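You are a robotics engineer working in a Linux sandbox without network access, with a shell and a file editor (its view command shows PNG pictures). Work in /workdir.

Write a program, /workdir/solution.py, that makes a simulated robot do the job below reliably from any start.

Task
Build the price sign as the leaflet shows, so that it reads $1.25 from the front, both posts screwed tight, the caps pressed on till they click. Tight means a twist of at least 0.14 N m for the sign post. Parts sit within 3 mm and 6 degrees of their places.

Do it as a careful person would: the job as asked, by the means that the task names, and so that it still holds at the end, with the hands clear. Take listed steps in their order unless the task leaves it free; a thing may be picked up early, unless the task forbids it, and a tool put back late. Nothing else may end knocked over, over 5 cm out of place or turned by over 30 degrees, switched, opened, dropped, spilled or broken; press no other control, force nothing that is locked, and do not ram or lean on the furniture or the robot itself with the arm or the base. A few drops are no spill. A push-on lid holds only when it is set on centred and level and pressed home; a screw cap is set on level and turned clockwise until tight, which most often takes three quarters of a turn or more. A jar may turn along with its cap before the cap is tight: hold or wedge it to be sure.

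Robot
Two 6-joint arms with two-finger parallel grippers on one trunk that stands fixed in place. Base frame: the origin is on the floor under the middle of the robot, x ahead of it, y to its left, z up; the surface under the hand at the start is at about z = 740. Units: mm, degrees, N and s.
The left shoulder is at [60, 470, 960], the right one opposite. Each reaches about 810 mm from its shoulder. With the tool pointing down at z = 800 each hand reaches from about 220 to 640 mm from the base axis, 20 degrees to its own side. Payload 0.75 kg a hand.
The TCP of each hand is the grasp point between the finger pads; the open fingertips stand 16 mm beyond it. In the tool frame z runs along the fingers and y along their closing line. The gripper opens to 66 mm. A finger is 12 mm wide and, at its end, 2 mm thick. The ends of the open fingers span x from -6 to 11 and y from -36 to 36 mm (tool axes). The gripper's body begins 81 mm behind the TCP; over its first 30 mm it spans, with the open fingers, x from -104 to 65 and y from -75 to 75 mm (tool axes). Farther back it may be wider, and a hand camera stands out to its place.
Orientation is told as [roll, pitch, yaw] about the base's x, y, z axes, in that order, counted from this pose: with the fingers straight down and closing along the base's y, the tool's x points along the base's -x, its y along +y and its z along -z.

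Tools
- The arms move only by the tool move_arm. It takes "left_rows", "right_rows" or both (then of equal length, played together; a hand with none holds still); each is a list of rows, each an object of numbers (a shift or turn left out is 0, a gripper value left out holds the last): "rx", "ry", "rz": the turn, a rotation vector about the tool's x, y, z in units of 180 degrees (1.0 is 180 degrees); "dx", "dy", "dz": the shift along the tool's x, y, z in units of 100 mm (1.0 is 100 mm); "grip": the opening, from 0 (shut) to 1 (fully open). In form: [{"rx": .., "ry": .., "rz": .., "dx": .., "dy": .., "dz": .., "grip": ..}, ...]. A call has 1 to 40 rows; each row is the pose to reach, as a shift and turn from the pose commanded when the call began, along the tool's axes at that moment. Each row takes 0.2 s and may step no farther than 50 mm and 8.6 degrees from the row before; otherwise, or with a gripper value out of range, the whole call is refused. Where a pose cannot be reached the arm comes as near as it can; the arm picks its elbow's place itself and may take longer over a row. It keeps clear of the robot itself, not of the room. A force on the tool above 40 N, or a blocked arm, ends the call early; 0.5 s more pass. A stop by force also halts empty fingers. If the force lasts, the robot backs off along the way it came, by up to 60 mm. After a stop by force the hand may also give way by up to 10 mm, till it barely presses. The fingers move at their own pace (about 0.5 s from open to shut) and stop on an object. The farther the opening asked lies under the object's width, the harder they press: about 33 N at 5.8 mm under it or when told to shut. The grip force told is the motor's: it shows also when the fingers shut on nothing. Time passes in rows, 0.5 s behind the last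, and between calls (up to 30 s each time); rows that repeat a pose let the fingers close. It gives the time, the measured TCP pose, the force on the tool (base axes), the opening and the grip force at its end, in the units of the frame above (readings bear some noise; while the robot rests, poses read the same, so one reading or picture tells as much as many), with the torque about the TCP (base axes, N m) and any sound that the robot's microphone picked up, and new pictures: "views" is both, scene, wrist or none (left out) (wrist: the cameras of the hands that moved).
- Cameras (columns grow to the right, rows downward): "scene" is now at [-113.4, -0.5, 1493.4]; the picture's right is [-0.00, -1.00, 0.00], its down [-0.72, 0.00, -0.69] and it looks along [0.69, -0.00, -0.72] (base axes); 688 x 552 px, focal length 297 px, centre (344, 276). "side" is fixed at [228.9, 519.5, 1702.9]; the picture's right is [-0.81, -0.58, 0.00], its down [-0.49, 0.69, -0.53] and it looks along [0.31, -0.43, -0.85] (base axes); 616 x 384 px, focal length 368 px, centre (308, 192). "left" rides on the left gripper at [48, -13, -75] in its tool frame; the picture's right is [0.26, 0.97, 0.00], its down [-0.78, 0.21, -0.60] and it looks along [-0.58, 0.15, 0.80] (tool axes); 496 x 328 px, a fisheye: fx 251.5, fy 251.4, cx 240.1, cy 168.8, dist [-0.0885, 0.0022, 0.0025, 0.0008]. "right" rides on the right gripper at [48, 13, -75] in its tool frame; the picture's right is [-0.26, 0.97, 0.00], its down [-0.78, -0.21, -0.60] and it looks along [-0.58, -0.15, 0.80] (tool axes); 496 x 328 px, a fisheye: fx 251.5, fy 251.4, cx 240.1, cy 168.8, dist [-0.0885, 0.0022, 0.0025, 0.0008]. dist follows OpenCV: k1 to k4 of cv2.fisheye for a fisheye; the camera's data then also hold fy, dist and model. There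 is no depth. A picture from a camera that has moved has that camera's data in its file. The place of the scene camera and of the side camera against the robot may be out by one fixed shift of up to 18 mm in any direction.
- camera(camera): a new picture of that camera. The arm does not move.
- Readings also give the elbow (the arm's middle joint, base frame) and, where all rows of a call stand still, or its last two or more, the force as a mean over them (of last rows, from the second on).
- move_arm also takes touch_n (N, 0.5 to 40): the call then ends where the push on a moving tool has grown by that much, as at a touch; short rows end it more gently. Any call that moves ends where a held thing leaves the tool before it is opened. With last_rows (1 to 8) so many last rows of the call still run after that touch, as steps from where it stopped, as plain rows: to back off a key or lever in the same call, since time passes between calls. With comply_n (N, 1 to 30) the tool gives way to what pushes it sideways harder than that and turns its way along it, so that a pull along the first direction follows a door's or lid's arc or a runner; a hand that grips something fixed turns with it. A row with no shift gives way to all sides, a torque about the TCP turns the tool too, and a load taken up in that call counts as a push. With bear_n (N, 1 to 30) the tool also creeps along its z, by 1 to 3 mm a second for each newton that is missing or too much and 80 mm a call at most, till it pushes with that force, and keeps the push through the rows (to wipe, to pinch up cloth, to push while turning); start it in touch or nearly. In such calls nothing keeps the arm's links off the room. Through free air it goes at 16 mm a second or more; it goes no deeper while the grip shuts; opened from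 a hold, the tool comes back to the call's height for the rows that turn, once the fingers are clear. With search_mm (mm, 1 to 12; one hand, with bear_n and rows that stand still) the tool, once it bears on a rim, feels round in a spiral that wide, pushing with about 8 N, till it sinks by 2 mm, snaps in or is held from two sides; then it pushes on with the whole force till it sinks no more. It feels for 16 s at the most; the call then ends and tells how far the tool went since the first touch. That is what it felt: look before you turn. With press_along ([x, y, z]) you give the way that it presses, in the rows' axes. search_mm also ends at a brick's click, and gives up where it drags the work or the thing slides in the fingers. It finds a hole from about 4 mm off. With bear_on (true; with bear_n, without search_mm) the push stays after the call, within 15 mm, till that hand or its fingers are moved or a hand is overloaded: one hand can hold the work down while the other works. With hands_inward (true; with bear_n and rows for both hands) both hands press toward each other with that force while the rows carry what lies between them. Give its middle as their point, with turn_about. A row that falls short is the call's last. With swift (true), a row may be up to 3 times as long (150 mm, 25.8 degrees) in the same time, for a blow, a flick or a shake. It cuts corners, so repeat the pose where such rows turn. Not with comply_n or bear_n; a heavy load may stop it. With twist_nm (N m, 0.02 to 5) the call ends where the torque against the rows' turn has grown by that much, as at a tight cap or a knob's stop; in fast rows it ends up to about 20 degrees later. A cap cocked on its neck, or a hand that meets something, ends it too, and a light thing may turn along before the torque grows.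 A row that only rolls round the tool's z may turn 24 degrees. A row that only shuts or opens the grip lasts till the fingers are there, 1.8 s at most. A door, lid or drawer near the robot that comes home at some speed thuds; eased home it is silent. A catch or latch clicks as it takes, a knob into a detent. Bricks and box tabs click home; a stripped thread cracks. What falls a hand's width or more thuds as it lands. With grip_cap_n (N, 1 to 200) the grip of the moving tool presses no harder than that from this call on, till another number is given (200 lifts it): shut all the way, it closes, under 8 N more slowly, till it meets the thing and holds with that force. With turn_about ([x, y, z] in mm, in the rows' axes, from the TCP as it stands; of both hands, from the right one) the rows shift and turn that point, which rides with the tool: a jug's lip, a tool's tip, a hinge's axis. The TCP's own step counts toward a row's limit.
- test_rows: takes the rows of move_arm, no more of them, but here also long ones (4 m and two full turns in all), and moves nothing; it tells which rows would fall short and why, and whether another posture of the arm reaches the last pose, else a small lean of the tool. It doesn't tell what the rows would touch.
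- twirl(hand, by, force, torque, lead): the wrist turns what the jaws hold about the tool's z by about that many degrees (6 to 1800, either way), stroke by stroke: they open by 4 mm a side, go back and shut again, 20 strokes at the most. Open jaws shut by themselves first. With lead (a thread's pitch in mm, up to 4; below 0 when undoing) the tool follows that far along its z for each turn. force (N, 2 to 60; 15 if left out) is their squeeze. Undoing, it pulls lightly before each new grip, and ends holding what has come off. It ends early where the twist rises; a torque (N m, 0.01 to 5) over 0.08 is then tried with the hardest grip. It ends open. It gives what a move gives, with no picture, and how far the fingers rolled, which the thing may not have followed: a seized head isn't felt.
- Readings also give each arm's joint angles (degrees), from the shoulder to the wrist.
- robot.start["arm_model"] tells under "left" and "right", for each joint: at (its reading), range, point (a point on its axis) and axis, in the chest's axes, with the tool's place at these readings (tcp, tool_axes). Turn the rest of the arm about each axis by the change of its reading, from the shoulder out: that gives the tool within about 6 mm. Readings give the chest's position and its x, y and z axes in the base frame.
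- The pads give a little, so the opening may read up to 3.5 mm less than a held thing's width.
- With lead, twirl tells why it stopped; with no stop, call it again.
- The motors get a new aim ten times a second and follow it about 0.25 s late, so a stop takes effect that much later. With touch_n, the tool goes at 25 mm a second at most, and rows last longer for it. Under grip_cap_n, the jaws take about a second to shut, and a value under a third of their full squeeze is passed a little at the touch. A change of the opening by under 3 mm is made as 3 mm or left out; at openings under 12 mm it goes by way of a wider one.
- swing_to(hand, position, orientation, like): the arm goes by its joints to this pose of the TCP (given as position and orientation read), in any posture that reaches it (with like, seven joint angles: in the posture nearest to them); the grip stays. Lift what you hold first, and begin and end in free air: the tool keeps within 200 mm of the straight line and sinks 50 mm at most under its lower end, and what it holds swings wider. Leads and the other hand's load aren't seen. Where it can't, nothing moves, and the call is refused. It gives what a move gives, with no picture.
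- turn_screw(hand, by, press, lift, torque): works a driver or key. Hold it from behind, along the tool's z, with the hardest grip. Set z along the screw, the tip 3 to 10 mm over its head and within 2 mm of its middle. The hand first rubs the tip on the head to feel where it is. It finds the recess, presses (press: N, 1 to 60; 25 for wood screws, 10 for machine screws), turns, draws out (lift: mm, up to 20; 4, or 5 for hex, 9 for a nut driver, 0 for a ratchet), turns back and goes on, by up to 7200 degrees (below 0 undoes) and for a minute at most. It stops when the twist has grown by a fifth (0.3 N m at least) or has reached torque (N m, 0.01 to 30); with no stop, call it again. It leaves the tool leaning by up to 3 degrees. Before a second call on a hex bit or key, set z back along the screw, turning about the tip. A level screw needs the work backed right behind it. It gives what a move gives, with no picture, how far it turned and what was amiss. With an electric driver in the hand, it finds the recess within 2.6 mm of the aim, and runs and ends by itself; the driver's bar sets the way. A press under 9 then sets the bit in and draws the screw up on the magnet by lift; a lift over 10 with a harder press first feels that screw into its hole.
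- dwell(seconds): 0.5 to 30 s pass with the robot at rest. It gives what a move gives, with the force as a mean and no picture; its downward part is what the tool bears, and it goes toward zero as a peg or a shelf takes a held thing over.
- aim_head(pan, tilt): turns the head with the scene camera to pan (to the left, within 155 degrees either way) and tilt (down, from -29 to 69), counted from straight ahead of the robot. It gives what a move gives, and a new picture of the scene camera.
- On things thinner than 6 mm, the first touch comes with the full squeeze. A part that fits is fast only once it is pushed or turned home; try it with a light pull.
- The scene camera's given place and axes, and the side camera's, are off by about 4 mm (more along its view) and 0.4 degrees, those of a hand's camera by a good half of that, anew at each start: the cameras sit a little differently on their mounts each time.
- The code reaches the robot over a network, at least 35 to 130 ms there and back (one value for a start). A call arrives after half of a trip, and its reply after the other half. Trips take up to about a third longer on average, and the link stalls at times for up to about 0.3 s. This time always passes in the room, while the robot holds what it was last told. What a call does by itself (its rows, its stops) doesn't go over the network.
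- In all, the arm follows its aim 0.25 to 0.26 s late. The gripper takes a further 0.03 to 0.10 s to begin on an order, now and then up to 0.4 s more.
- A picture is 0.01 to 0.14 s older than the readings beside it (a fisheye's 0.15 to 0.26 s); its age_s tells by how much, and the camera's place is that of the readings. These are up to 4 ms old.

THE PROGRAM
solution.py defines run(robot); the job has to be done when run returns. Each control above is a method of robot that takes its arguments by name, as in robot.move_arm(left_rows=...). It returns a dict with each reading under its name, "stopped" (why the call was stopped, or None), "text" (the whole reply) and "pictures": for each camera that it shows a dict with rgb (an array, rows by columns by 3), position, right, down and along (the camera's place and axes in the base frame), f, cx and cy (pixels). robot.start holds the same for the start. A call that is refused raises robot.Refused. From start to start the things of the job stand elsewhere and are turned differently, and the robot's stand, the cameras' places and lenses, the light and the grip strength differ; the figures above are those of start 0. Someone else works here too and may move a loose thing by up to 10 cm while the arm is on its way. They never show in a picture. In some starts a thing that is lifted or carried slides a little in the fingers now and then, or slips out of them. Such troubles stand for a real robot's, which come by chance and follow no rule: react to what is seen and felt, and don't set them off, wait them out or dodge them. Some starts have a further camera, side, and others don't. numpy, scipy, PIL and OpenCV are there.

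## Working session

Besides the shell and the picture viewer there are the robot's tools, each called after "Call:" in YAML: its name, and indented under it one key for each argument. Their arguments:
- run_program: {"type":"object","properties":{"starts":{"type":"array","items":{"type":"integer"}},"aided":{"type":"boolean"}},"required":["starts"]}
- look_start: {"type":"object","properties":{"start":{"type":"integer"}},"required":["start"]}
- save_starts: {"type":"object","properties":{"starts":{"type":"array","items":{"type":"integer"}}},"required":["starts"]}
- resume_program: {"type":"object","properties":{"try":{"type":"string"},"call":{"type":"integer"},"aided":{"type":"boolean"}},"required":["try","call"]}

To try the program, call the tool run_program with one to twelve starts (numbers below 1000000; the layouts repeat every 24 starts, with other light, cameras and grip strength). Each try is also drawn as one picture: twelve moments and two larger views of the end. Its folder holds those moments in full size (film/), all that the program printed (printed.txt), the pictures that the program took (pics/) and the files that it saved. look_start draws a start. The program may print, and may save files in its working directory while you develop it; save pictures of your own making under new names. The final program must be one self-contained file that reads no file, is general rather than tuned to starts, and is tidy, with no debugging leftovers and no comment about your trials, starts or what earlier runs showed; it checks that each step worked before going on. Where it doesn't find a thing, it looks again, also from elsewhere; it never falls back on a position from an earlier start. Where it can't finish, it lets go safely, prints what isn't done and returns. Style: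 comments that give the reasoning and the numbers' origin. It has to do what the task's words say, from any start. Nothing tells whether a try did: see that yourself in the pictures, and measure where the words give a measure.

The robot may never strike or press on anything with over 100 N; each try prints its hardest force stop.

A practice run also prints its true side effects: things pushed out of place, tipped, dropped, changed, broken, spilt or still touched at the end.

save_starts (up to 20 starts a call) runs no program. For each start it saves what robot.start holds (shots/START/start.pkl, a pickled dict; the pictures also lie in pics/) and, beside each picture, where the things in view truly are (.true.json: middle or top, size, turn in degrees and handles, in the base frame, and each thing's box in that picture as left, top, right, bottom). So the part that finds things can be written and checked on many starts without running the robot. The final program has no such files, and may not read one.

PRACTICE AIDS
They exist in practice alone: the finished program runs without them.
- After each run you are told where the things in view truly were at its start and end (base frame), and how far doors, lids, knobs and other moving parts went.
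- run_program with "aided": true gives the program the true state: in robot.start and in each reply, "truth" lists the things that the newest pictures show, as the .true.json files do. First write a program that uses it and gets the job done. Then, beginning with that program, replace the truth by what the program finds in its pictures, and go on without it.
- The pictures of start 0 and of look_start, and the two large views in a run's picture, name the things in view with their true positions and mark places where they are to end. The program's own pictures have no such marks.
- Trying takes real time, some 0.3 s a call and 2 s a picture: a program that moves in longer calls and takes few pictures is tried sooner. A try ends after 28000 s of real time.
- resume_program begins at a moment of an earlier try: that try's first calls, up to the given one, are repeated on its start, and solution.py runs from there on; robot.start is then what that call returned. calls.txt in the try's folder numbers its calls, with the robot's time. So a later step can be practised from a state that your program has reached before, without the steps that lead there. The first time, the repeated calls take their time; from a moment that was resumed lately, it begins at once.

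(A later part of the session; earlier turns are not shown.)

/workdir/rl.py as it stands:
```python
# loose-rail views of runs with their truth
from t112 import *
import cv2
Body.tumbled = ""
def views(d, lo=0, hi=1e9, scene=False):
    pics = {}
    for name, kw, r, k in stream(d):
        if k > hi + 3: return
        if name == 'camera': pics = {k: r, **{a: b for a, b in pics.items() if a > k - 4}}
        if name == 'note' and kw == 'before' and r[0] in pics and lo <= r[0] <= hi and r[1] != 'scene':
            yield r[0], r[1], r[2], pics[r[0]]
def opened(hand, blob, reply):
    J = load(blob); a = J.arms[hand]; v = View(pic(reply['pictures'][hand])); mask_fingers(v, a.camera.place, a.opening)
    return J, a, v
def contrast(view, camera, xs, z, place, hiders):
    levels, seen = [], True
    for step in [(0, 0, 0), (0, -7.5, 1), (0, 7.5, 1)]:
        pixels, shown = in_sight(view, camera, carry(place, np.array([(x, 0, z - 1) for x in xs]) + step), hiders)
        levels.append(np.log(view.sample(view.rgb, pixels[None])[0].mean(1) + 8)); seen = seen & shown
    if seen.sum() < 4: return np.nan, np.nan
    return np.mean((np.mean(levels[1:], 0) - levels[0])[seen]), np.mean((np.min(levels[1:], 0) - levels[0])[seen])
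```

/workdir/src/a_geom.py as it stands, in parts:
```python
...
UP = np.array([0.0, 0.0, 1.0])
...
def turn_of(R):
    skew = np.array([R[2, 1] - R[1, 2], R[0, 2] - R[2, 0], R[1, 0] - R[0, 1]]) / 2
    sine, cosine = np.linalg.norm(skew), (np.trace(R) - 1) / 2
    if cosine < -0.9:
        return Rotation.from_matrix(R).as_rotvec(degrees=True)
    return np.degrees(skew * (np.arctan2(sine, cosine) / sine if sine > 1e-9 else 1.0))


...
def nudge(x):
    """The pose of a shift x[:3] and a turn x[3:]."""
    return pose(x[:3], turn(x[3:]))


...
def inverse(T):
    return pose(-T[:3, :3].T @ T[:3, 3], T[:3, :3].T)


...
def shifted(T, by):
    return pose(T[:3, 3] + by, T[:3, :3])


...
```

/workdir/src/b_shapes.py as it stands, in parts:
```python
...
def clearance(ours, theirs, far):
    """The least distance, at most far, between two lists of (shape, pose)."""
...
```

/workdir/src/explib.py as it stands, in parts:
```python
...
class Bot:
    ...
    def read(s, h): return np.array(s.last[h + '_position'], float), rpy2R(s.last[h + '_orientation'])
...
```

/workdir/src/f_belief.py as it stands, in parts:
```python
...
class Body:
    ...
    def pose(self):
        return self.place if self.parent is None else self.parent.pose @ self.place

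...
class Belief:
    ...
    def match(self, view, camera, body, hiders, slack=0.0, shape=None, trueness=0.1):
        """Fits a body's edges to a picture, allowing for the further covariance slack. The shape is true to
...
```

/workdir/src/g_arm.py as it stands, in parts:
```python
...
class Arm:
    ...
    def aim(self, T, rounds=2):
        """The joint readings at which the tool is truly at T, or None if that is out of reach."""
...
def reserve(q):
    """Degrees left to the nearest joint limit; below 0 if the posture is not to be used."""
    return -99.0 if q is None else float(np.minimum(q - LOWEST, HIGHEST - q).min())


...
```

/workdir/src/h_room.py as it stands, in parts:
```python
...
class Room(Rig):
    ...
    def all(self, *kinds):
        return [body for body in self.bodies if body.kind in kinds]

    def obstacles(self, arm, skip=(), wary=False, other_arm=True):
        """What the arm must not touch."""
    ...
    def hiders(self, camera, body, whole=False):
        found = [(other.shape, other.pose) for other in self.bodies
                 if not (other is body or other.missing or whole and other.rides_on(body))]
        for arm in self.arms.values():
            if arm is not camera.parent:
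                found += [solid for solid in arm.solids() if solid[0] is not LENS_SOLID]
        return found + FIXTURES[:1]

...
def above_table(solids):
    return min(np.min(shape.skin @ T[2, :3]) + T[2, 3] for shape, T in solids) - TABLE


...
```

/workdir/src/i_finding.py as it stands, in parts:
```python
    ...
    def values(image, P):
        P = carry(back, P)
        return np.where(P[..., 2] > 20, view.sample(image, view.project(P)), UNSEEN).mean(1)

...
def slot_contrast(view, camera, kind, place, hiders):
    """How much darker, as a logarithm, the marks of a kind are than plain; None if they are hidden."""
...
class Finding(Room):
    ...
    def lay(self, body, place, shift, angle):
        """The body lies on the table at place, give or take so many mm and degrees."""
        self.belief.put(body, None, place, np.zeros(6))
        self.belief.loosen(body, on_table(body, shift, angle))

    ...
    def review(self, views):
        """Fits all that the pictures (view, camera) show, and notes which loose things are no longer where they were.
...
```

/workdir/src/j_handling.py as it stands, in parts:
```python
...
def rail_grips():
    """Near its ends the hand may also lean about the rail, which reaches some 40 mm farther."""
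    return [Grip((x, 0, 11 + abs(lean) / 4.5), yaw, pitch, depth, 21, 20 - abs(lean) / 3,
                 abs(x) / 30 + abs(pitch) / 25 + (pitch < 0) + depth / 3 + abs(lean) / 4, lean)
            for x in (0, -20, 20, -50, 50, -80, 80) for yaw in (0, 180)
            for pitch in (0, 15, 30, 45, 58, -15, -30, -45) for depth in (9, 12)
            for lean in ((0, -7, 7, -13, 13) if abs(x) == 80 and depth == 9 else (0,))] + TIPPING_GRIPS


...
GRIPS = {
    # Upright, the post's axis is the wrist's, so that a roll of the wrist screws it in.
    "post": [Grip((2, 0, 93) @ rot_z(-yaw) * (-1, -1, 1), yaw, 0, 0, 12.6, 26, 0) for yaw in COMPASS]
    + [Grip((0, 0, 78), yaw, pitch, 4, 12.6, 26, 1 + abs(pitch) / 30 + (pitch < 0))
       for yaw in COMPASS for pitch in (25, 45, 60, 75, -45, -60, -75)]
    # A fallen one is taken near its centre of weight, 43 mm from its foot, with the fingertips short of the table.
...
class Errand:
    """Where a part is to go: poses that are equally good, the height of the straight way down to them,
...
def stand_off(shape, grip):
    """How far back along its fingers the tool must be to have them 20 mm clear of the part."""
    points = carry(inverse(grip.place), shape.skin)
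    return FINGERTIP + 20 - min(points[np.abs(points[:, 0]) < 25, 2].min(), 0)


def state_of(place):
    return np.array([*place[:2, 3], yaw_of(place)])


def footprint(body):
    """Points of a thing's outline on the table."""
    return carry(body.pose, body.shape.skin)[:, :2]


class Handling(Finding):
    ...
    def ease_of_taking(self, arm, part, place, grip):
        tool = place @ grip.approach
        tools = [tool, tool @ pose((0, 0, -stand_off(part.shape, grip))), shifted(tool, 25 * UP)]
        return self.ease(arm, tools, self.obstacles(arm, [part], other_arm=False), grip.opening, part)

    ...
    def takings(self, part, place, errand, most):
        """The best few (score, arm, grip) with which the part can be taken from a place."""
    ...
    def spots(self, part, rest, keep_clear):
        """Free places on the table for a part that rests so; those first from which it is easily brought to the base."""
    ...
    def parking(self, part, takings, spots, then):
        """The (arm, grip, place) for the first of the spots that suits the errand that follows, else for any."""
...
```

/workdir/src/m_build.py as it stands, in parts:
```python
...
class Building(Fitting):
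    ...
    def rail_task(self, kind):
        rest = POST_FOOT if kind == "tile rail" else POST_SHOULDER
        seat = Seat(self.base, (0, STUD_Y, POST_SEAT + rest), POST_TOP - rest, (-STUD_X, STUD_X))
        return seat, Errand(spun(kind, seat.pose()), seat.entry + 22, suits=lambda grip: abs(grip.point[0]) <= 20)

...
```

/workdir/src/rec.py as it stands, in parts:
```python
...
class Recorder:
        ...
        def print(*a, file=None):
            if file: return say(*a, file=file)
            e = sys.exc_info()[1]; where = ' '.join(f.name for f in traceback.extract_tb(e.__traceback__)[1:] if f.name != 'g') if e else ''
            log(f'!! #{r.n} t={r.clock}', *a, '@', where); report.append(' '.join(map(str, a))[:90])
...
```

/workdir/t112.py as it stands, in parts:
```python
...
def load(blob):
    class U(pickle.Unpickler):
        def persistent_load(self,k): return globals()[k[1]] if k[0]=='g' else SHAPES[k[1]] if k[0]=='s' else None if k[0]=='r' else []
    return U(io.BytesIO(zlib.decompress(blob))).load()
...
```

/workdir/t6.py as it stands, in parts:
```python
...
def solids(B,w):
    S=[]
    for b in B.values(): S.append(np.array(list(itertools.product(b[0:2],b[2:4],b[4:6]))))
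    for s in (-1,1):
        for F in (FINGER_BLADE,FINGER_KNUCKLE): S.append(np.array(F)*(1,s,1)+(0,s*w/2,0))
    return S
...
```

```bash
cd /workdir; grep -n "^==\|Grail\|grooved" runs/038_start246/log.txt | cut -c1-230 | grep -v "look #" | head -30; ls runs/038_start246/ck | head -12; for s in 054 078 102 126 150 174; do for d in runs/*_start$((10#$s)); do echo $d; grep -h ">take.*grooved" $d/log.txt 2>/dev/null | head -2 | cut -c1-200; done; done; cat > t132.py <<'EOF'
from rl import *
f=glob.glob('runs/038_start246/ck/*grooved_rail_within*')[0]
J=load(zlib.compress(open(f,'rb').read())); rail=J.all('grooved rail')[0]
print(state_of(rail.pose), state_of(J.base.pose))
t=J.takings(rail,rail.pose,Errand([],0),12); print(len(t),[(round(s,1),a.hand,g.point[0],g.yaw,g.pitch) for s,a,g in t[:10]])
best=[]
for g in GRIPS['grooved rail']:
  for a in J.arms.values():
    tool=rail.pose@g.approach
    tools = [tool, tool @ pose((0, 0, -stand_off(rail.shape, g))), shifted(tool, 25 * UP)]
    r=[reserve(a.aim(T,1)) for T in tools]; best.append((min(r),np.round(r,1),a.hand,g.point[0],g.yaw,g.pitch,round(g.cost,1)))
for b in sorted(best,key=lambda b:-b[0])[:12]: print(b)
EOF
OMP_NUM_THREADS=1 python t132.py
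```

```text
1:== finding the parts #0 t=0 cpu=1
6: <search #6 t=5.6 ('grooved rail', True, 'est [647.  136.7 751.1] true@6 [636.0, 137.0, 751.0] yaw -88.0 tilt 0')
23:== bringing the base within reach #21 t=41.8 cpu=24
38:== screwing on the right post #60 t=93.4 cpu=30
108:== screwing on the left post #153 t=270.4 cpu=133
173:== tightening the right post #235 t=416.7 cpu=182
180:== tightening the left post #252 t=443.6 cpu=184
187:== the tile rail #267 t=482.7 cpu=198
228:== bringing the grooved rail within reach #326 t=573.0 cpu=209
229:!! #326 t=573.0 bringing the grooved rail within reach: the grooved rail cannot be moved from where it is @ gather_rail relocate
233:!! #329 t=575.4 bringing the grooved rail within reach: the grooved rail cannot be moved from where it is @ gather_rail relocate
237:!! #332 t=577.7 bringing the grooved rail within reach: the grooved rail cannot be moved from where it is @ gather_rail relocate
241:!! #335 t=580.0 bringing the grooved rail within reach: the grooved rail cannot be moved from where it is @ gather_rail relocate
245:!! #338 t=582.3 bringing the grooved rail within reach: the grooved rail cannot be moved from where it is @ gather_rail relocate
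249:!! #341 t=585.4 bringing the grooved rail within reach: the grooved rail cannot be moved from where it is @ gather_rail relocate
250:FAILED bringing the grooved rail within reach
251:== the tile '$' #341 t=585.4 cpu=216
274:== the tile '1' #376 t=638.8 cpu=223
305:== the tile '.' #416 t=685.4 cpu=230
328:== the tile '2' #449 t=728.1 cpu=236
355:== the tile '5' #487 t=779.7 cpu=248
378:== the grooved rail #521 t=827.4 cpu=256
379:!! #521 t=827.4 the grooved rail: the grooved rail cannot be moved from where it is @ hang_rail fetch_for fetch relocate
383:!! #524 t=830.0 the grooved rail: the grooved rail cannot be moved from where it is @ hang_rail fetch_for fetch relocate
387:!! #527 t=832.7 the grooved rail: the grooved rail cannot be moved from where it is @ hang_rail fetch_for fetch relocate
391:!! #530 t=835.1 the grooved rail: the grooved rail cannot be moved from where it is @ hang_rail fetch_for fetch relocate
395:!! #533 t=837.6 the grooved rail: the grooved rail cannot be moved from where it is @ hang_rail fetch_for fetch relocate
399:!! #536 t=840.0 the grooved rail: the grooved rail cannot be moved from where it is @ hang_rail fetch_for fetch relocate
400:FAILED the grooved rail
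401:== the right cap #536 t=840.0 cpu=263
0000_finding_the_parts.pkl
0021_bringing_the_base_within_reach.pkl
0060_screwing_on_the_right_post.pkl
0153_screwing_on_the_left_post.pkl
0235_tightening_the_right_post.pkl
0252_tightening_the_left_post.pkl
0267_the_tile_rail.pkl
0326_bringing_the_grooved_rail_within_reach.pkl
0341_the_tile____.pkl
0376_the_tile__1_.pkl
0416_the_tile____.pkl
0449_the_tile__2_.pkl
runs/018_start54
 >take #359 t=581.6 ('left', 'grooved rail', array([80.  ,  0.  , 13.89]), 180, 0, 'est [636.5 127.8 751. ] true@359 [636.0, 136.0, 751.0] yaw -88.0 tilt 0')
 >take #1605 t=1975.9 ('left', 'grooved rail', array([-20.,   0.,  11.]), 180, 0, 'est [298.7 -20.  751.2] true@1605 [298.0, -11.0, 751.0] yaw -60.0 tilt 0')
runs/021_start78
 >take #311 t=478.5 ('left', 'grooved rail', array([80.  ,  0.  , 13.89]), 180, 0, 'est [638.8 139.4 751. ] true@311 [636.0, 137.0, 751.0] yaw -88.0 tilt 0')
 >take #507 t=760.1 ('left', 'grooved rail', array([ 0.,  0., 11.]), 180, 15, 'est [299.4 -20.5 751.2] true@507 [296.0, -23.0, 751.0] yaw -60.0 tilt 0')
runs/015_start102
runs/024_start126
 >take #362 t=566.6 ('left', 'grooved rail', array([80.  ,  0.  , 13.89]), 180, 0, 'est [630.7 141.5 750.9]')
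 >take #559 t=850.2 ('left', 'grooved rail', array([ 0.,  0., 11.]), 180, 15, 'est [299.3 -18.7 751.2]')
runs/032_start150
runs/033_start150
 >take #379 t=632.8 ('left', 'grooved rail', array([80.  ,  0.  , 13.89]), 180, 0, 'est [633.2 130.1 750.9] true@379 [636.0, 136.0, 751.0] yaw -88.0 tilt 0')
runs/035_start174
 >take #327 t=500.8 ('left', 'grooved rail', array([80.  ,  0.  , 13.89]), 180, 0, 'est [638.4 138.8 750.9] true@327 [636.0, 136.0, 751.0] yaw -88.0 tilt 0')
 >take #529 t=784.9 ('left', 'grooved rail', array([ 0.,  0., 11.]), 180, 15, 'est [301.3 -20.9 751.2] true@529 [299.0, -23.0, 751.0] yaw -60.0 tilt 0')
[641.9  139.6   91.69] [344.28 125.51 -29.46]
1 [(np.float64(-7.9), 'left', np.float64(80.0), 0, -30)]
(10.456470779323048, array([10.5, 18.6, 13.2]), 'left', np.float64(80.0), 180, 30, 10.1)
(10.325999947139998, array([10.3, 18.7, 13.1]), 'left', np.float64(80.0), 0, -30, 11.1)
(8.88946798093339, array([ 8.9, 17.9, 12. ]), 'left', np.float64(80.0), 180, 45, 10.7)
(8.843953570591673, array([ 8.8, 16. , 11.4]), 'left', np.float64(80.0), 0, -15, 10.5)
(8.674182263341976, array([ 8.7, 15.7, 11.2]), 'left', np.float64(80.0), 180, 15, 9.5)
(8.495516284919667, array([ 8.5, 18.1, 11.6]), 'left', np.float64(80.0), 0, -45, 11.7)
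(6.053325139254852, array([ 6.1, 13.7,  8.8]), 'left', np.float64(80.0), 180, 30, 8.6)
(5.927518236668895, array([ 5.9, 13.8,  8.7]), 'left', np.float64(80.0), 0, -30, 9.6)
(5.206920434284385, array([ 5.2, 14. ,  8.6]), 'left', np.float64(80.0), 180, 58, 11.2)
(4.871472108954627, array([ 4.9, 13.3,  7.9]), 'left', np.float64(80.0), 180, 45, 9.2)
(4.461102175276416, array([ 4.5, 13.5,  7.6]), 'left', np.float64(80.0), 0, -45, 10.2)
(3.4794002872554373, array([ 3.5, 10.3,  5.9]), 'left', np.float64(80.0), 0, -15, 9.0)
```

```bash
cd /workdir && cat >> t132.py <<'EOF'
print('--')
a=J.left
for g in GRIPS['grooved rail']:
    tool=rail.pose@g.approach
    tools = [tool, tool @ pose((0, 0, -stand_off(rail.shape, g))), shifted(tool, 25 * UP)]
    qs=[a.aim(T,1) for T in tools]
    if min(map(reserve,qs))<-1: continue
    obs=J.obstacles(a,[rail],other_arm=False); s=''
    for q,T in zip(qs,tools):
        so=a.solids(q,g.opening,T)
        cl=[clearance(so,[o],30) for o in obs]
        s+=' | tab %.1f %.1f room %.1f (%d)'%(above_table(so[:2]),above_table(so[2:]),min(cl),np.argmin(cl))
    lean=turn_of((inverse(g.place)@g.approach)[:3,:3])[0]
    print(g.point,g.yaw,g.pitch,'lean %.0f'%lean,'res %.1f'%min(map(reserve,qs)),'dq %.0f'%np.abs(np.array(qs)-qs[0]).max(),s, J.ease_of_taking(a,rail,rail.pose,g))
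print([(i,T[:3,3].round()) for i,(s,T) in enumerate(obs)])
EOF
OMP_NUM_THREADS=1 python t132.py | sed -n '/^--/,$p' | cut -c1-200
```

```text
--
[80.    0.   13.89] 0 0 lean 13 res 3.1 dq 6  | tab 1.1 83.4 room 30.0 (0) | tab 37.2 119.4 room 30.0 (0) | tab 26.1 108.4 room 30.0 (0) None
[80.    0.   12.56] 0 -15 lean 7 res 3.5 dq 7  | tab 1.1 77.4 room 13.2 (13) | tab 43.9 120.2 room 30.0 (0) | tab 26.1 102.4 room 23.5 (13) None
[80.    0.   13.89] 0 -15 lean 13 res 8.8 dq 7  | tab 0.6 73.7 room 21.5 (13) | tab 41.4 114.5 room 30.0 (0) | tab 25.6 98.7 room 27.6 (13) None
[80.    0.   12.56] 0 -30 lean 7 res 5.9 dq 8  | tab 1.3 41.2 room 10.5 (14) | tab 46.1 86.0 room 19.7 (13) | tab 26.3 66.2 room 13.0 (13) 2.2889417107308803
[80.    0.   13.89] 0 -30 lean 13 res 10.3 dq 8  | tab 1.0 38.6 room 11.2 (14) | tab 44.0 81.6 room 30.0 (0) | tab 26.0 63.6 room 21.7 (13) None
[80.    0.   12.56] 0 -45 lean 7 res 4.5 dq 9  | tab 2.2 3.0 room -12.4 (14) | tab 48.3 49.1 room 1.8 (14) | tab 27.2 28.0 room -4.3 (14) None
[80.    0.   13.89] 0 -45 lean 13 res 8.5 dq 10  | tab 2.2 1.1 room -11.0 (14) | tab 46.9 45.7 room 2.9 (14) | tab 27.2 26.1 room -3.4 (14) None
[80.    0.   13.89] 180 0 lean -13 res 2.6 dq 6  | tab 1.1 80.8 room 30.0 (0) | tab 37.2 116.9 room 30.0 (0) | tab 26.1 105.8 room 30.0 (0) None
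[80.    0.   12.56] 180 15 lean -7 res 3.2 dq 7  | tab 0.5 65.4 room 30.0 (0) | tab 42.4 107.4 room 30.0 (0) | tab 25.5 90.4 room 30.0 (0) None
[80.    0.   13.89] 180 15 lean -13 res 8.7 dq 7  | tab -0.0 62.5 room 30.0 (0) | tab 39.9 102.4 room 30.0 (0) | tab 25.0 87.5 room 30.0 (0) None
[80.    0.   12.56] 180 30 lean -7 res 6.1 dq 8  | tab 0.0 43.3 room 29.8 (12) | tab 43.3 86.6 room 30.0 (0) | tab 25.0 68.3 room 30.0 (0) None
[80.    0.   13.89] 180 30 lean -13 res 10.5 dq 8  | tab -0.2 40.8 room 30.0 (0) | tab 41.4 82.3 room 30.0 (0) | tab 24.8 65.8 room 30.0 (0) None
[80.    0.   12.56] 180 45 lean -7 res 4.9 dq 8  | tab 0.3 19.1 room 12.4 (13) | tab 43.4 62.2 room 7.9 (13) | tab 25.3 44.1 room 26.3 (13) None
[80.    0.   13.89] 180 45 lean -13 res 8.9 dq 10  | tab 0.5 17.2 room 14.0 (13) | tab 42.2 58.9 room 10.6 (13) | tab 25.5 42.2 room 27.5 (13) None
[80.    0.   12.56] 180 58 lean -7 res 1.3 dq 9  | tab 1.2 -2.4 room -3.7 (13) | tab 38.1 34.5 room -2.8 (13) | tab 26.2 22.6 room 8.1 (13) None
[80.    0.   13.89] 180 58 lean -13 res 5.2 dq 11  | tab 1.6 -3.4 room -7.2 (13) | tab 37.5 32.5 room 4.1 (13) | tab 26.6 21.6 room 9.2 (13) None
[(0, array([0., 0., 0.])), (1, array([0., 0., 0.])), (2, array([0., 0., 0.])), (3, array([ 595., -137.,  740.])), (4, array([ 595., -137.,  740.])), (5, array([595., -59., 744.])), (6, array([ 595., -
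```

```bash
cd /workdir && sed -n 1,149p src/h_room.py
```

```text
# ---------------------------------------------------------------------------
# The room: what is in the way, free paths, and looking.
# ---------------------------------------------------------------------------

# The robot's own deck, the wall on the left at its nearest, and the leaflets that lean back behind the kit.
FIXTURES = [(Shape().block((-400, 185), (-700, 700), (600, 835), 60), pose()),
            (Shape().block((-400, 1100), (648, 800), (600, 1600), 200), pose()),
            (Shape().solid([(x, y, z) for x, z in ((748, TABLE), (1000, TABLE), (880, 1015), (1000, 1015))
                            for y in (-280, 400)], 60), pose())]
NEIGHBOUR_KIT = Shape().block((270, 1000), (-330, 330), (0, 150), 60)  # in the tile rack's frame
# A standing post tips at a touch, so it is given a berth: a wide one on long moves, which are the least exact.
POST_BERTH = {wary: Shape().pillar(0, 0, 40 if wary else 20, 0, POST_TOP + 10) for wary in (False, True)}
REST = {hand: joints(hand, pose((265, -ROLL_SIGN[hand] * 430, 1040), tool_axes())) for hand in HANDS}


class Room(Rig):
    def __init__(self, robot):
        super().__init__(robot)
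        self.bodies = []

    def add(self, kind, place, sigma, parent=None):
        self.bodies.append(self.belief.add(Body(kind, place, parent), sigma))
        return self.bodies[-1]

    def all(self, *kinds):
        return [body for body in self.bodies if body.kind in kinds]

    def obstacles(self, arm, skip=(), wary=False, other_arm=True):
        """What the arm must not touch."""
        found = FIXTURES + [(NEIGHBOUR_KIT, rack.pose) for rack in self.all("rack")]
        for body in self.bodies:
            if body not in skip and not body.rides_on(arm) and (other_arm or not body.rides_on(self.other(arm))):
                loose_post = body.kind == "post" and body.parent is None
                found.append((POST_BERTH[wary] if loose_post else body.shape, body.pose))
        return found + self.other(arm).solids() if other_arm else found

    def room(self, arm, q, obstacles, far, opening=None):
        """The clearance of the arm, and of what it holds, in a posture."""
        solids = arm.solids(q, opening)
        if arm.held is not None:
            solids.append((arm.held.shape, arm.pose_at(q) @ arm.held.place))
        return clearance(solids, obstacles, min(far, above_table(solids)))

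    def free(self, arm, path, obstacles, margin, ends):
        """Whether a path of postures keeps the margin; over its ends it may be as tight as they are."""
        tools = [forward(arm.hand, q) for q in path]
        travel = np.cumsum([length((B - A)[:2, 3]) + 2 * length(gap(A, B)[3:]) for A, B in zip(tools[:1] + tools, tools)])
        needed = np.minimum(margin, np.minimum(ends[0] + 0.1 * travel, ends[1] + 0.1 * (travel[-1] - travel)) - 2)
        order = sorted(range(len(path)), key=lambda i: i % 4)
        return all(self.room(arm, path[i], obstacles, margin) >= needed[i] for i in order)

    def route(self, arm, goal, wary):
        """Postures from here to the goal, by way of postures that lift the hand as little as will do."""
        obstacles, margin = self.obstacles(arm, wary=wary), 35 if wary else 14
        ends = [self.room(arm, q, obstacles, margin) for q in (arm.q, goal)]
        if wary and min(ends) < 0:
            obstacles = self.obstacles(arm)
            ends = [self.room(arm, q, obstacles, margin) for q in (arm.q, goal)]
        # The hand is wide, so it may have to roll before it sets out or after it has arrived.
        detours = (lambda a, b: [], lambda a, b: [np.r_[a[:5], b[5]]], lambda a, b: [np.r_[b[:5], a[5]]])
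        for (back, lifts), detour in itertools.product(((0, (40, 80, 130)), (0, (40,)), (50, (40, 80))), detours):
            up, down = ladder(arm.hand, arm.q, back, lifts), ladder(arm.hand, goal, 0, lifts)
            for i, j in sorted(itertools.product(range(len(up)), range(len(down))), key=sum):
                path = joint_line(up[:i + 1] + detour(up[i], down[j]) + down[j::-1])
                if self.free(arm, path, obstacles, margin, ends):
                    return path[1:]
        return None

    def travel(self, arm, goal, opening=None, onward=0.0):
        """Goes to a posture or a true tool pose by a free path. The other arm gives way, also for
        the stretch that the tool is to go onward from there."""
        q = arm.aim(goal) if np.ndim(goal) == 2 else goal
        if reserve(q) < -6:
            raise Stuck("a pose is out of the %s arm's reach" % arm.hand)
        self.make_room(arm, [q, joints(arm.hand, forward(arm.hand, q) @ pose((0, 0, onward)))])
        path = self.route(arm, q, True)
        if path is None:
            self.withdraw(self.other(arm))
            path = self.route(arm, q, True) or self.route(arm, q, False)
        if path is None:
            raise Stuck("no free path for the %s arm" % arm.hand)
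        stopped = self.follow(arm, path, 150 if arm.held else 200, opening)
        if stopped:
            raise Stuck("the %s arm was stopped: %s" % (arm.hand, stopped))

    def make_room(self, arm, postures):
        other = self.other(arm)
        if any(clearance(arm.solids(q, FULL_OPENING), other.solids(), 40) < 40 for q in postures if q is not None):
            self.withdraw(other)

    def withdraw(self, arm):
        if np.abs(arm.q - REST[arm.hand]).max() < 5:
            return
        path = self.route(arm, REST[arm.hand], True) or self.route(arm, REST[arm.hand], False)
        if path is None or self.follow(arm, path, 200):
            raise Stuck("the %s arm could not withdraw" % arm.hand)

    def picture(self, arm):
        view = View(self.robot.camera(camera=arm.hand)["pictures"][arm.hand])
        mask_fingers(view, arm.camera.place, arm.opening)
        return view

    def riders(self, body):
        return [other for other in self.bodies if other is not body and other.rides_on(body)]

    def whole(self, body):
        """The shape of a body with all that stands in it. These parts are square to it, or turned about."""
        if not self.riders(body):
            return body.shape
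        shape = Shape()
        for part in [body] + self.riders(body):
            shape.join(part.shape, gap(body.pose, part.pose)[:3])
        return shape

    def hiders(self, camera, body, whole=False):
        found = [(other.shape, other.pose) for other in self.bodies
                 if not (other is body or other.missing or whole and other.rides_on(body))]
        for arm in self.arms.values():
            if arm is not camera.parent:
                found += [solid for solid in arm.solids() if solid[0] is not LENS_SOLID]
        return found + FIXTURES[:1]

    def slack(self, body):
        """How far a body may have been displaced unnoticed, as a covariance."""
        if isinstance(body.parent, Arm):  # flat pads let it slide and turn in their plane
            return spread_about(inverse(body.place), sigmas((3, 0.5, 3), (1, 6, 1)) * flushness(body))
        if body.parent is None:
            return on_table(body, 6.0, 3.0)
        return np.diag((sigmas((1.5, 1.0, 2.0), 2.0) if body.play is None else body.play) ** 2)

    def widened(self, match, view, camera, body, hiders, **options):
        """In place of a poor match, a clearly better one that has the body displaced. A held part may also have
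        sunk between the pads, as far as its top stands above their ends; only that hand's camera sees this for sure."""
        start = place = body.place
        down = -body.pose[2, :3]
        held = carry(body.parent.pose, (0, 0, FINGERTIP))[2] if camera.parent and body.parent is camera.parent else np.inf
        for sunk in np.arange(0, max(carry(body.pose, body.shape.skin)[:, 2].max() - held, 1), 12):
            if match.share < 0.68:
                body.place = start @ pose(sunk * down)
                wider = self.belief.match(view, camera, body, hiders, self.slack(body), **options)
                if wider and wider.share > max(0.7, match.share + 0.15) and len(wider.outline.pixels) > 30:
                    match, place = wider, body.place
        body.place = place
        return match

    def study(self, view, camera):
        """Fits all that a picture shows. Gives the matches."""
        back, matches = inverse(camera.pose), {}
        near = [body for body in self.bodies if not body.missing and length((back @ body.pose)[:3, 3]) < NEAR]
```

```bash
cd /workdir && sed -i 's|Grip((x, 0, 11 + abs(lean) / 4.5)|Grip((x, 0, 11 + abs(lean) / 2.7)|' src/j_handling.py && cat > t133.py <<'EOF'
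from rl import *
f=glob.glob('runs/038_start246/ck/*grooved_rail_within*')[0]
for dx,dy,dz in ((0,0,0),(6,-6,-.4),(12,0,0),(-8,8,-.4),(0,-12,0)):
    J=load(zlib.compress(open(f,'rb').read())); rail=J.all('grooved rail')[0]; rail.place=shifted(rail.place,np.array((dx,dy,dz))); t0=time.time()
    t=J.takings(rail,rail.pose,Errand([],0),12)[:30]
    step=J.parking(rail,t,J.spots(rail,pose(),footprint(J.base)),J.rail_task('grooved rail')[1])
    print(rail.pose[:3,3].round(1),len(t),step and (step[0].hand,step[1].point,step[1].yaw,step[1].pitch,state_of(step[2]).round()),'%.0fs'%(time.time()-t0))
EOF
OMP_NUM_THREADS=1 python t133.py; sed -n '/^DROPPED/,$p' runs/038_start249/log.txt | cut -c1-250 | head -42
```

```text
[641.9 139.6 739.7] 11 ('left', array([80.  ,  0.  , 15.81]), 180, 0, array([300., -20., 120.])) 0s
[647.9 133.6 739.3] 8 ('left', array([80.  ,  0.  , 15.81]), 0, 0, array([320., -20., 135.])) 0s
[653.9 139.6 739.7] 6 ('left', array([80.  ,  0.  , 15.81]), 180, 15, array([320., -40., 120.])) 0s
[633.9 147.6 739.3] 9 ('left', array([80.  ,  0.  , 15.81]), 180, 0, array([300., -20., 120.])) 0s
[641.9 127.6 739.7] 11 ('left', array([80.  ,  0.  , 15.81]), 180, 0, array([300., -20., 120.])) 0s
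DROPPED [([233.0, -28.0, 752.0], -52.0, 90)]
!! #621 t=962.4 the grooved rail: dropped on purpose @ hang_rail bring
 >get_clear #621 t=962.4 []
    look #624 l: base 0.79/346 d1.0, tile 0.94/37 d0.3, tile 0.76/40 d0.3, pt 0.86/21 d0.3, cap 0.71/17 d0.5, Trail 0.59/115 d0.1, post 0.69/57 d0.2
    look #625 r: 
 <search #625 t=965.5 ('grooved rail', True, 'est [241.9 -27.3 752. ] true@625 [233.0, -28.0, 752.0] yaw -52.0 tilt 90')
 >peer #625 t=965.5 [242.02 -27.22 740.  ]
    look #628 l: base 0.82/410 d0.9, Trail 0.89/115 d0.7, tile 0.80/61 d0.4, tile 0.84/50 d0.1, pt 0.98/19 d0.1, post 0.71/82 d0.5, Grail 0.58/81 d0.5
 >peer #628 t=971.9 [242.16 -27.35 740.01]
    look #631 l: base 0.83/405 d1.1, Trail 0.90/105 d0.2, tile 0.76/61 d0.2, tile 0.80/49 d0.1, pt 1.00/19 d0.1, post 0.75/83 d0.5, Grail 0.63/79 d0.2
SLOTS grooved rail ' on its side' False est [243.9 -29.8 752.2] true@631 [233.0, -28.0, 752.0] yaw -52.0 tilt 90
 >take #631 t=974.5 ('right', 'grooved rail', array([20.,  0., 16.]), 180, 0, 'est [243.9 -29.8 752.2] true@631 [233.0, -28.0, 752.0] yaw -52.0 tilt 90')
    look #635 r: base 0.76/221 d1.0, Grail 0.75/149 d1.3, post 0.79/33 d0.4, post 0.74/35 d0.2, Trail 0.61/49 d0.1
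    look #638 r: base 0.75/136 d0.9, Trail 0.74/28 d0.2, Grail 0.81/149 d1.0, post 0.61/20 d0.2
 <clasp #642 t=996.8 ('grooved rail', 20.9, 33.1)
    look #645 r: base 0.80/263 d2.0, Trail 0.82/77 d0.3, tile 1.00/43 d0.2, post 0.79/59 d0.1, Grail* 0.04/139 d0.7
!! #645 t=1001.4 the grooved rail: the grooved rail is not where it was @ hang_rail turn_up fetch take check_hold confirm
 >get_clear #645 t=1001.4 []
    look #648 l: Trail 0.80/133 d0.7, tile 0.86/44 d0.1, tile 0.74/31 d0.1, tile 0.84/36 d0.0, pt 0.76/29 d0.0, cap 0.82/17 d0.9, post 0.91/54 d0.3
    look #649 r: base 0.77/307 d1.5, Trail 0.85/88 d0.2, tile 1.00/51 d0.3, post 0.80/80 d0.2, Grail* 0.03/136 d4.0
 >take #649 t=1005.0 ('right', 'grooved rail', array([20.,  0., 16.]), 180, 0, 'est [245.4 -30.6 883.7] true@649 [243.0, -36.0, 868.0] yaw -53.0 tilt 97')
    look #651 r: base 0.77/311 d0.8, Trail 0.80/91 d0.1, tile 1.00/49 d0.1, post 0.82/85 d0.1, Grail* 0.05/130 d5.6
!! #651 t=1009.1 the grooved rail: the grooved rail is not where it was @ hang_rail turn_up fetch take check_hold confirm
 >get_clear #651 t=1009.1 []
    look #654 l: Trail 0.84/128 d0.1, tile 0.85/43 d0.0, tile 0.73/32 d0.1, tile 0.85/38 d0.0, pt 0.72/29 d0.0, cap 0.88/17 d0.3, post 0.93/50 d0.2
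    look #655 r: base 0.83/348 d1.4, Trail 0.78/110 d0.2, tile 1.00/58 d0.1, tile 0.97/17 d0.3, post 0.77/91 d0.2, Grail* 0.05/139 d2.0
 >take #655 t=1012.8 ('right', 'grooved rail', array([20.,  0., 16.]), 180, 0, 'est [245.5 -30.3 910. ] true@655 [243.0, -36.0, 894.0] yaw -52.0 tilt 97')
    look #657 r: base 0.84/342 d0.8, Trail 0.80/111 d0.1, tile 1.00/57 d0.1, tile 0.94/22 d0.2, post 0.79/97 d0.1, Grail* 0.05/125 d8.3
!! #657 t=1017.1 the grooved rail: the grooved rail is not where it was @ hang_rail turn_up fetch take check_hold confirm
 >get_clear #657 t=1017.1 []
    look #660 l: Trail 0.84/127 d0.1, tile 0.83/43 d0.0, tile 0.76/32 d0.0, tile 0.79/38 d0.0, pt 0.77/29 d0.0, cap 0.89/18 d0.2, post 0.92/49 d0.1
    look #661 r: base 0.84/347 d1.0, Trail 0.84/114 d0.1, tile 1.00/57 d0.1, tile 0.99/33 d0.2, post 0.79/81 d0.1, Grail* 0.18/144 d11.1
 >take #661 t=1020.9 ('right', 'grooved rail', array([20.,  0., 16.]), 180, 0, 'est [245.6 -30.8 937.7] true@661 [243.0, -36.0, 922.0] yaw -53.0 tilt 97')
    look #663 r: base 0.84/373 d0.8, Trail 0.82/122 d0.1, tile 1.00/54 d0.1, tile 0.99/36 d0.1, post 0.73/83 d0.1, Grail* 0.06/185 d10.0
!! #663 t=1025.0 the grooved rail: the grooved rail is not where it was @ hang_rail turn_up fetch take check_hold confirm
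 >get_clear #663 t=1025.0 []
    look #666 l: Trail 0.84/125 d0.0, tile 0.85/43 d0.0, tile 0.75/32 d0.0, tile 0.79/37 d0.0, pt 0.75/29 d0.0, cap 0.89/18 d0.1, post 0.92/48 d0.1
    look #667 r: base 0.84/366 d1.0, Trail 0.83/113 d0.1, tile 1.00/55 d0.1, tile 1.00/49 d0.1, post 0.78/74 d0.1, Grail* 0.06/178 d6.2
 >take #667 t=1028.7 ('right', 'grooved rail', array([20.,  0., 16.]), 180, 0, 'est [245.6 -31.2 964.8] true@667 [244.0, -37.0, 948.0] yaw -53.0 tilt 98')
    look #669 r: base 0.85/372 d0.3, Trail 0.84/116 d0.0, tile 1.00/47 d0.1, tile 0.99/53 d0.1, post 0.77/78 d0.1, Grail* 0.08/196 d5.2, pt 0.26/14 d0.1
!! #669 t=1032.9 the grooved rail: the grooved rail is not where it was @ hang_rail turn_up fetch take check_hold confirm
FAILED the grooved rail
```

```bash
cd /workdir && grep -B5 -A1 "^SLOTS tile rail . without slots. False est .316" runs/038_start257/log.txt | cut -c1-220; cat > t134.py <<'EOF'
from rl import *
out=[]
for s,n,kind in (('257',418,'tile rail'),('256',446,'tile rail'),('256',697,'grooved rail'),('253',621,'grooved rail')):
  for k,h,blob,reply in views('runs/038_start'+s,n,n):
    J,a,v=opened(h,blob,reply); b=J.all(kind)[0]; J.review([(v,a.camera)]); cam=a.camera; start,hid=b.pose.copy(),J.hiders(cam,b); t=''
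    for x in (-14,14,0):
        J.lay(b,start@pose((x,0,0)),3.0,1.0); m=J.belief.match(v,cam,b,hid)
        if m: t+=' | %d sh %.2f mv %s con %s'%(x,m.share,m.moved[:2].round(1),slot_contrast(v,cam,kind,b.pose@nudge(m.moved),hid))
    print(s,k,t)
    out.append(cv2.resize(cv2.imread(glob.glob('runs/038_start%s/dbg/%04d_*.jpg'%(s,k))[0]),None,fx=.8,fy=.8,interpolation=cv2.INTER_AREA))
cv2.imwrite('v/a.png',np.vstack([np.hstack(out[:2]),np.hstack(out[2:4])]))
EOF
OMP_NUM_THREADS=1 python t134.py
```

```text
 <search #412 t=734.9 ('tile rail', True, 'est [311.8 336.  750.2] true@412 [315.0, 334.0, 750.0] yaw -44.0 tilt 0')
 >peer #412 t=734.9 [311.82 335.96 740.  ]
    look #415 l: stand 0.95/238 d0.4, head 0.92/98 d0.2, Trail 0.94/167 d0.3, foot 1.00/50 d0.1, cap 1.00/19 d0.1, cap 1.00/22 d0.2, post 0.91/73 d0.3
 >peer #415 t=740.8 [311.82 335.96 740.  ]
    look #418 l: stand 0.97/239 d0.6, head 0.97/97 d0.1, Trail 0.81/171 d0.3, foot 0.97/48 d0.1, cap 1.00/21 d0.1, cap 1.00/19 d0.1, post 0.88/73 d0.2
SLOTS tile rail ' without slots' False est [316.1 340.7 750.1] true@418 [315.0, 334.0, 750.0] yaw -44.0 tilt 0
 >take #418 t=743.6 ('left', 'tile rail', array([ 0.,  0., 16.]), 180, 0, 'est [316.1 340.7 750.1] true@418 [315.0, 334.0, 750.0] yaw -44.0 tilt 0')
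257 418  | -14 sh 0.37 mv [  3.  -10.2] con -0.8958085775375366 | 14 sh 0.41 mv [  0.6 -10.2] con -0.9336228370666504 | 0 sh 0.49 mv [ 0.2 -6.3] con -0.09319142252206802
256 446  | -14 sh 0.97 mv [13.8  0.1] con 1.6158790588378906 | 14 sh 0.97 mv [-13.9   0.1] con 1.6242696046829224 | 0 sh 0.97 mv [-0.1  0.1] con 1.6171410083770752
256 697  | -14 sh 0.50 mv [-6.5 -0. ] con -0.16525208950042725 | 14 sh 0.97 mv [-13.8  -0. ] con 1.0543437004089355 | 0 sh 0.97 mv [ 0.2 -0. ] con 1.0572292804718018
253 621  | -14 sh 0.64 mv [-2.3 -0.1] con 0.012569069862365723 | 14 sh 0.39 mv [-4.2  0.1] con 0.010835647583007812 | 0 sh 0.56 mv [0.1 0.1] con 0.01853710412979126
```

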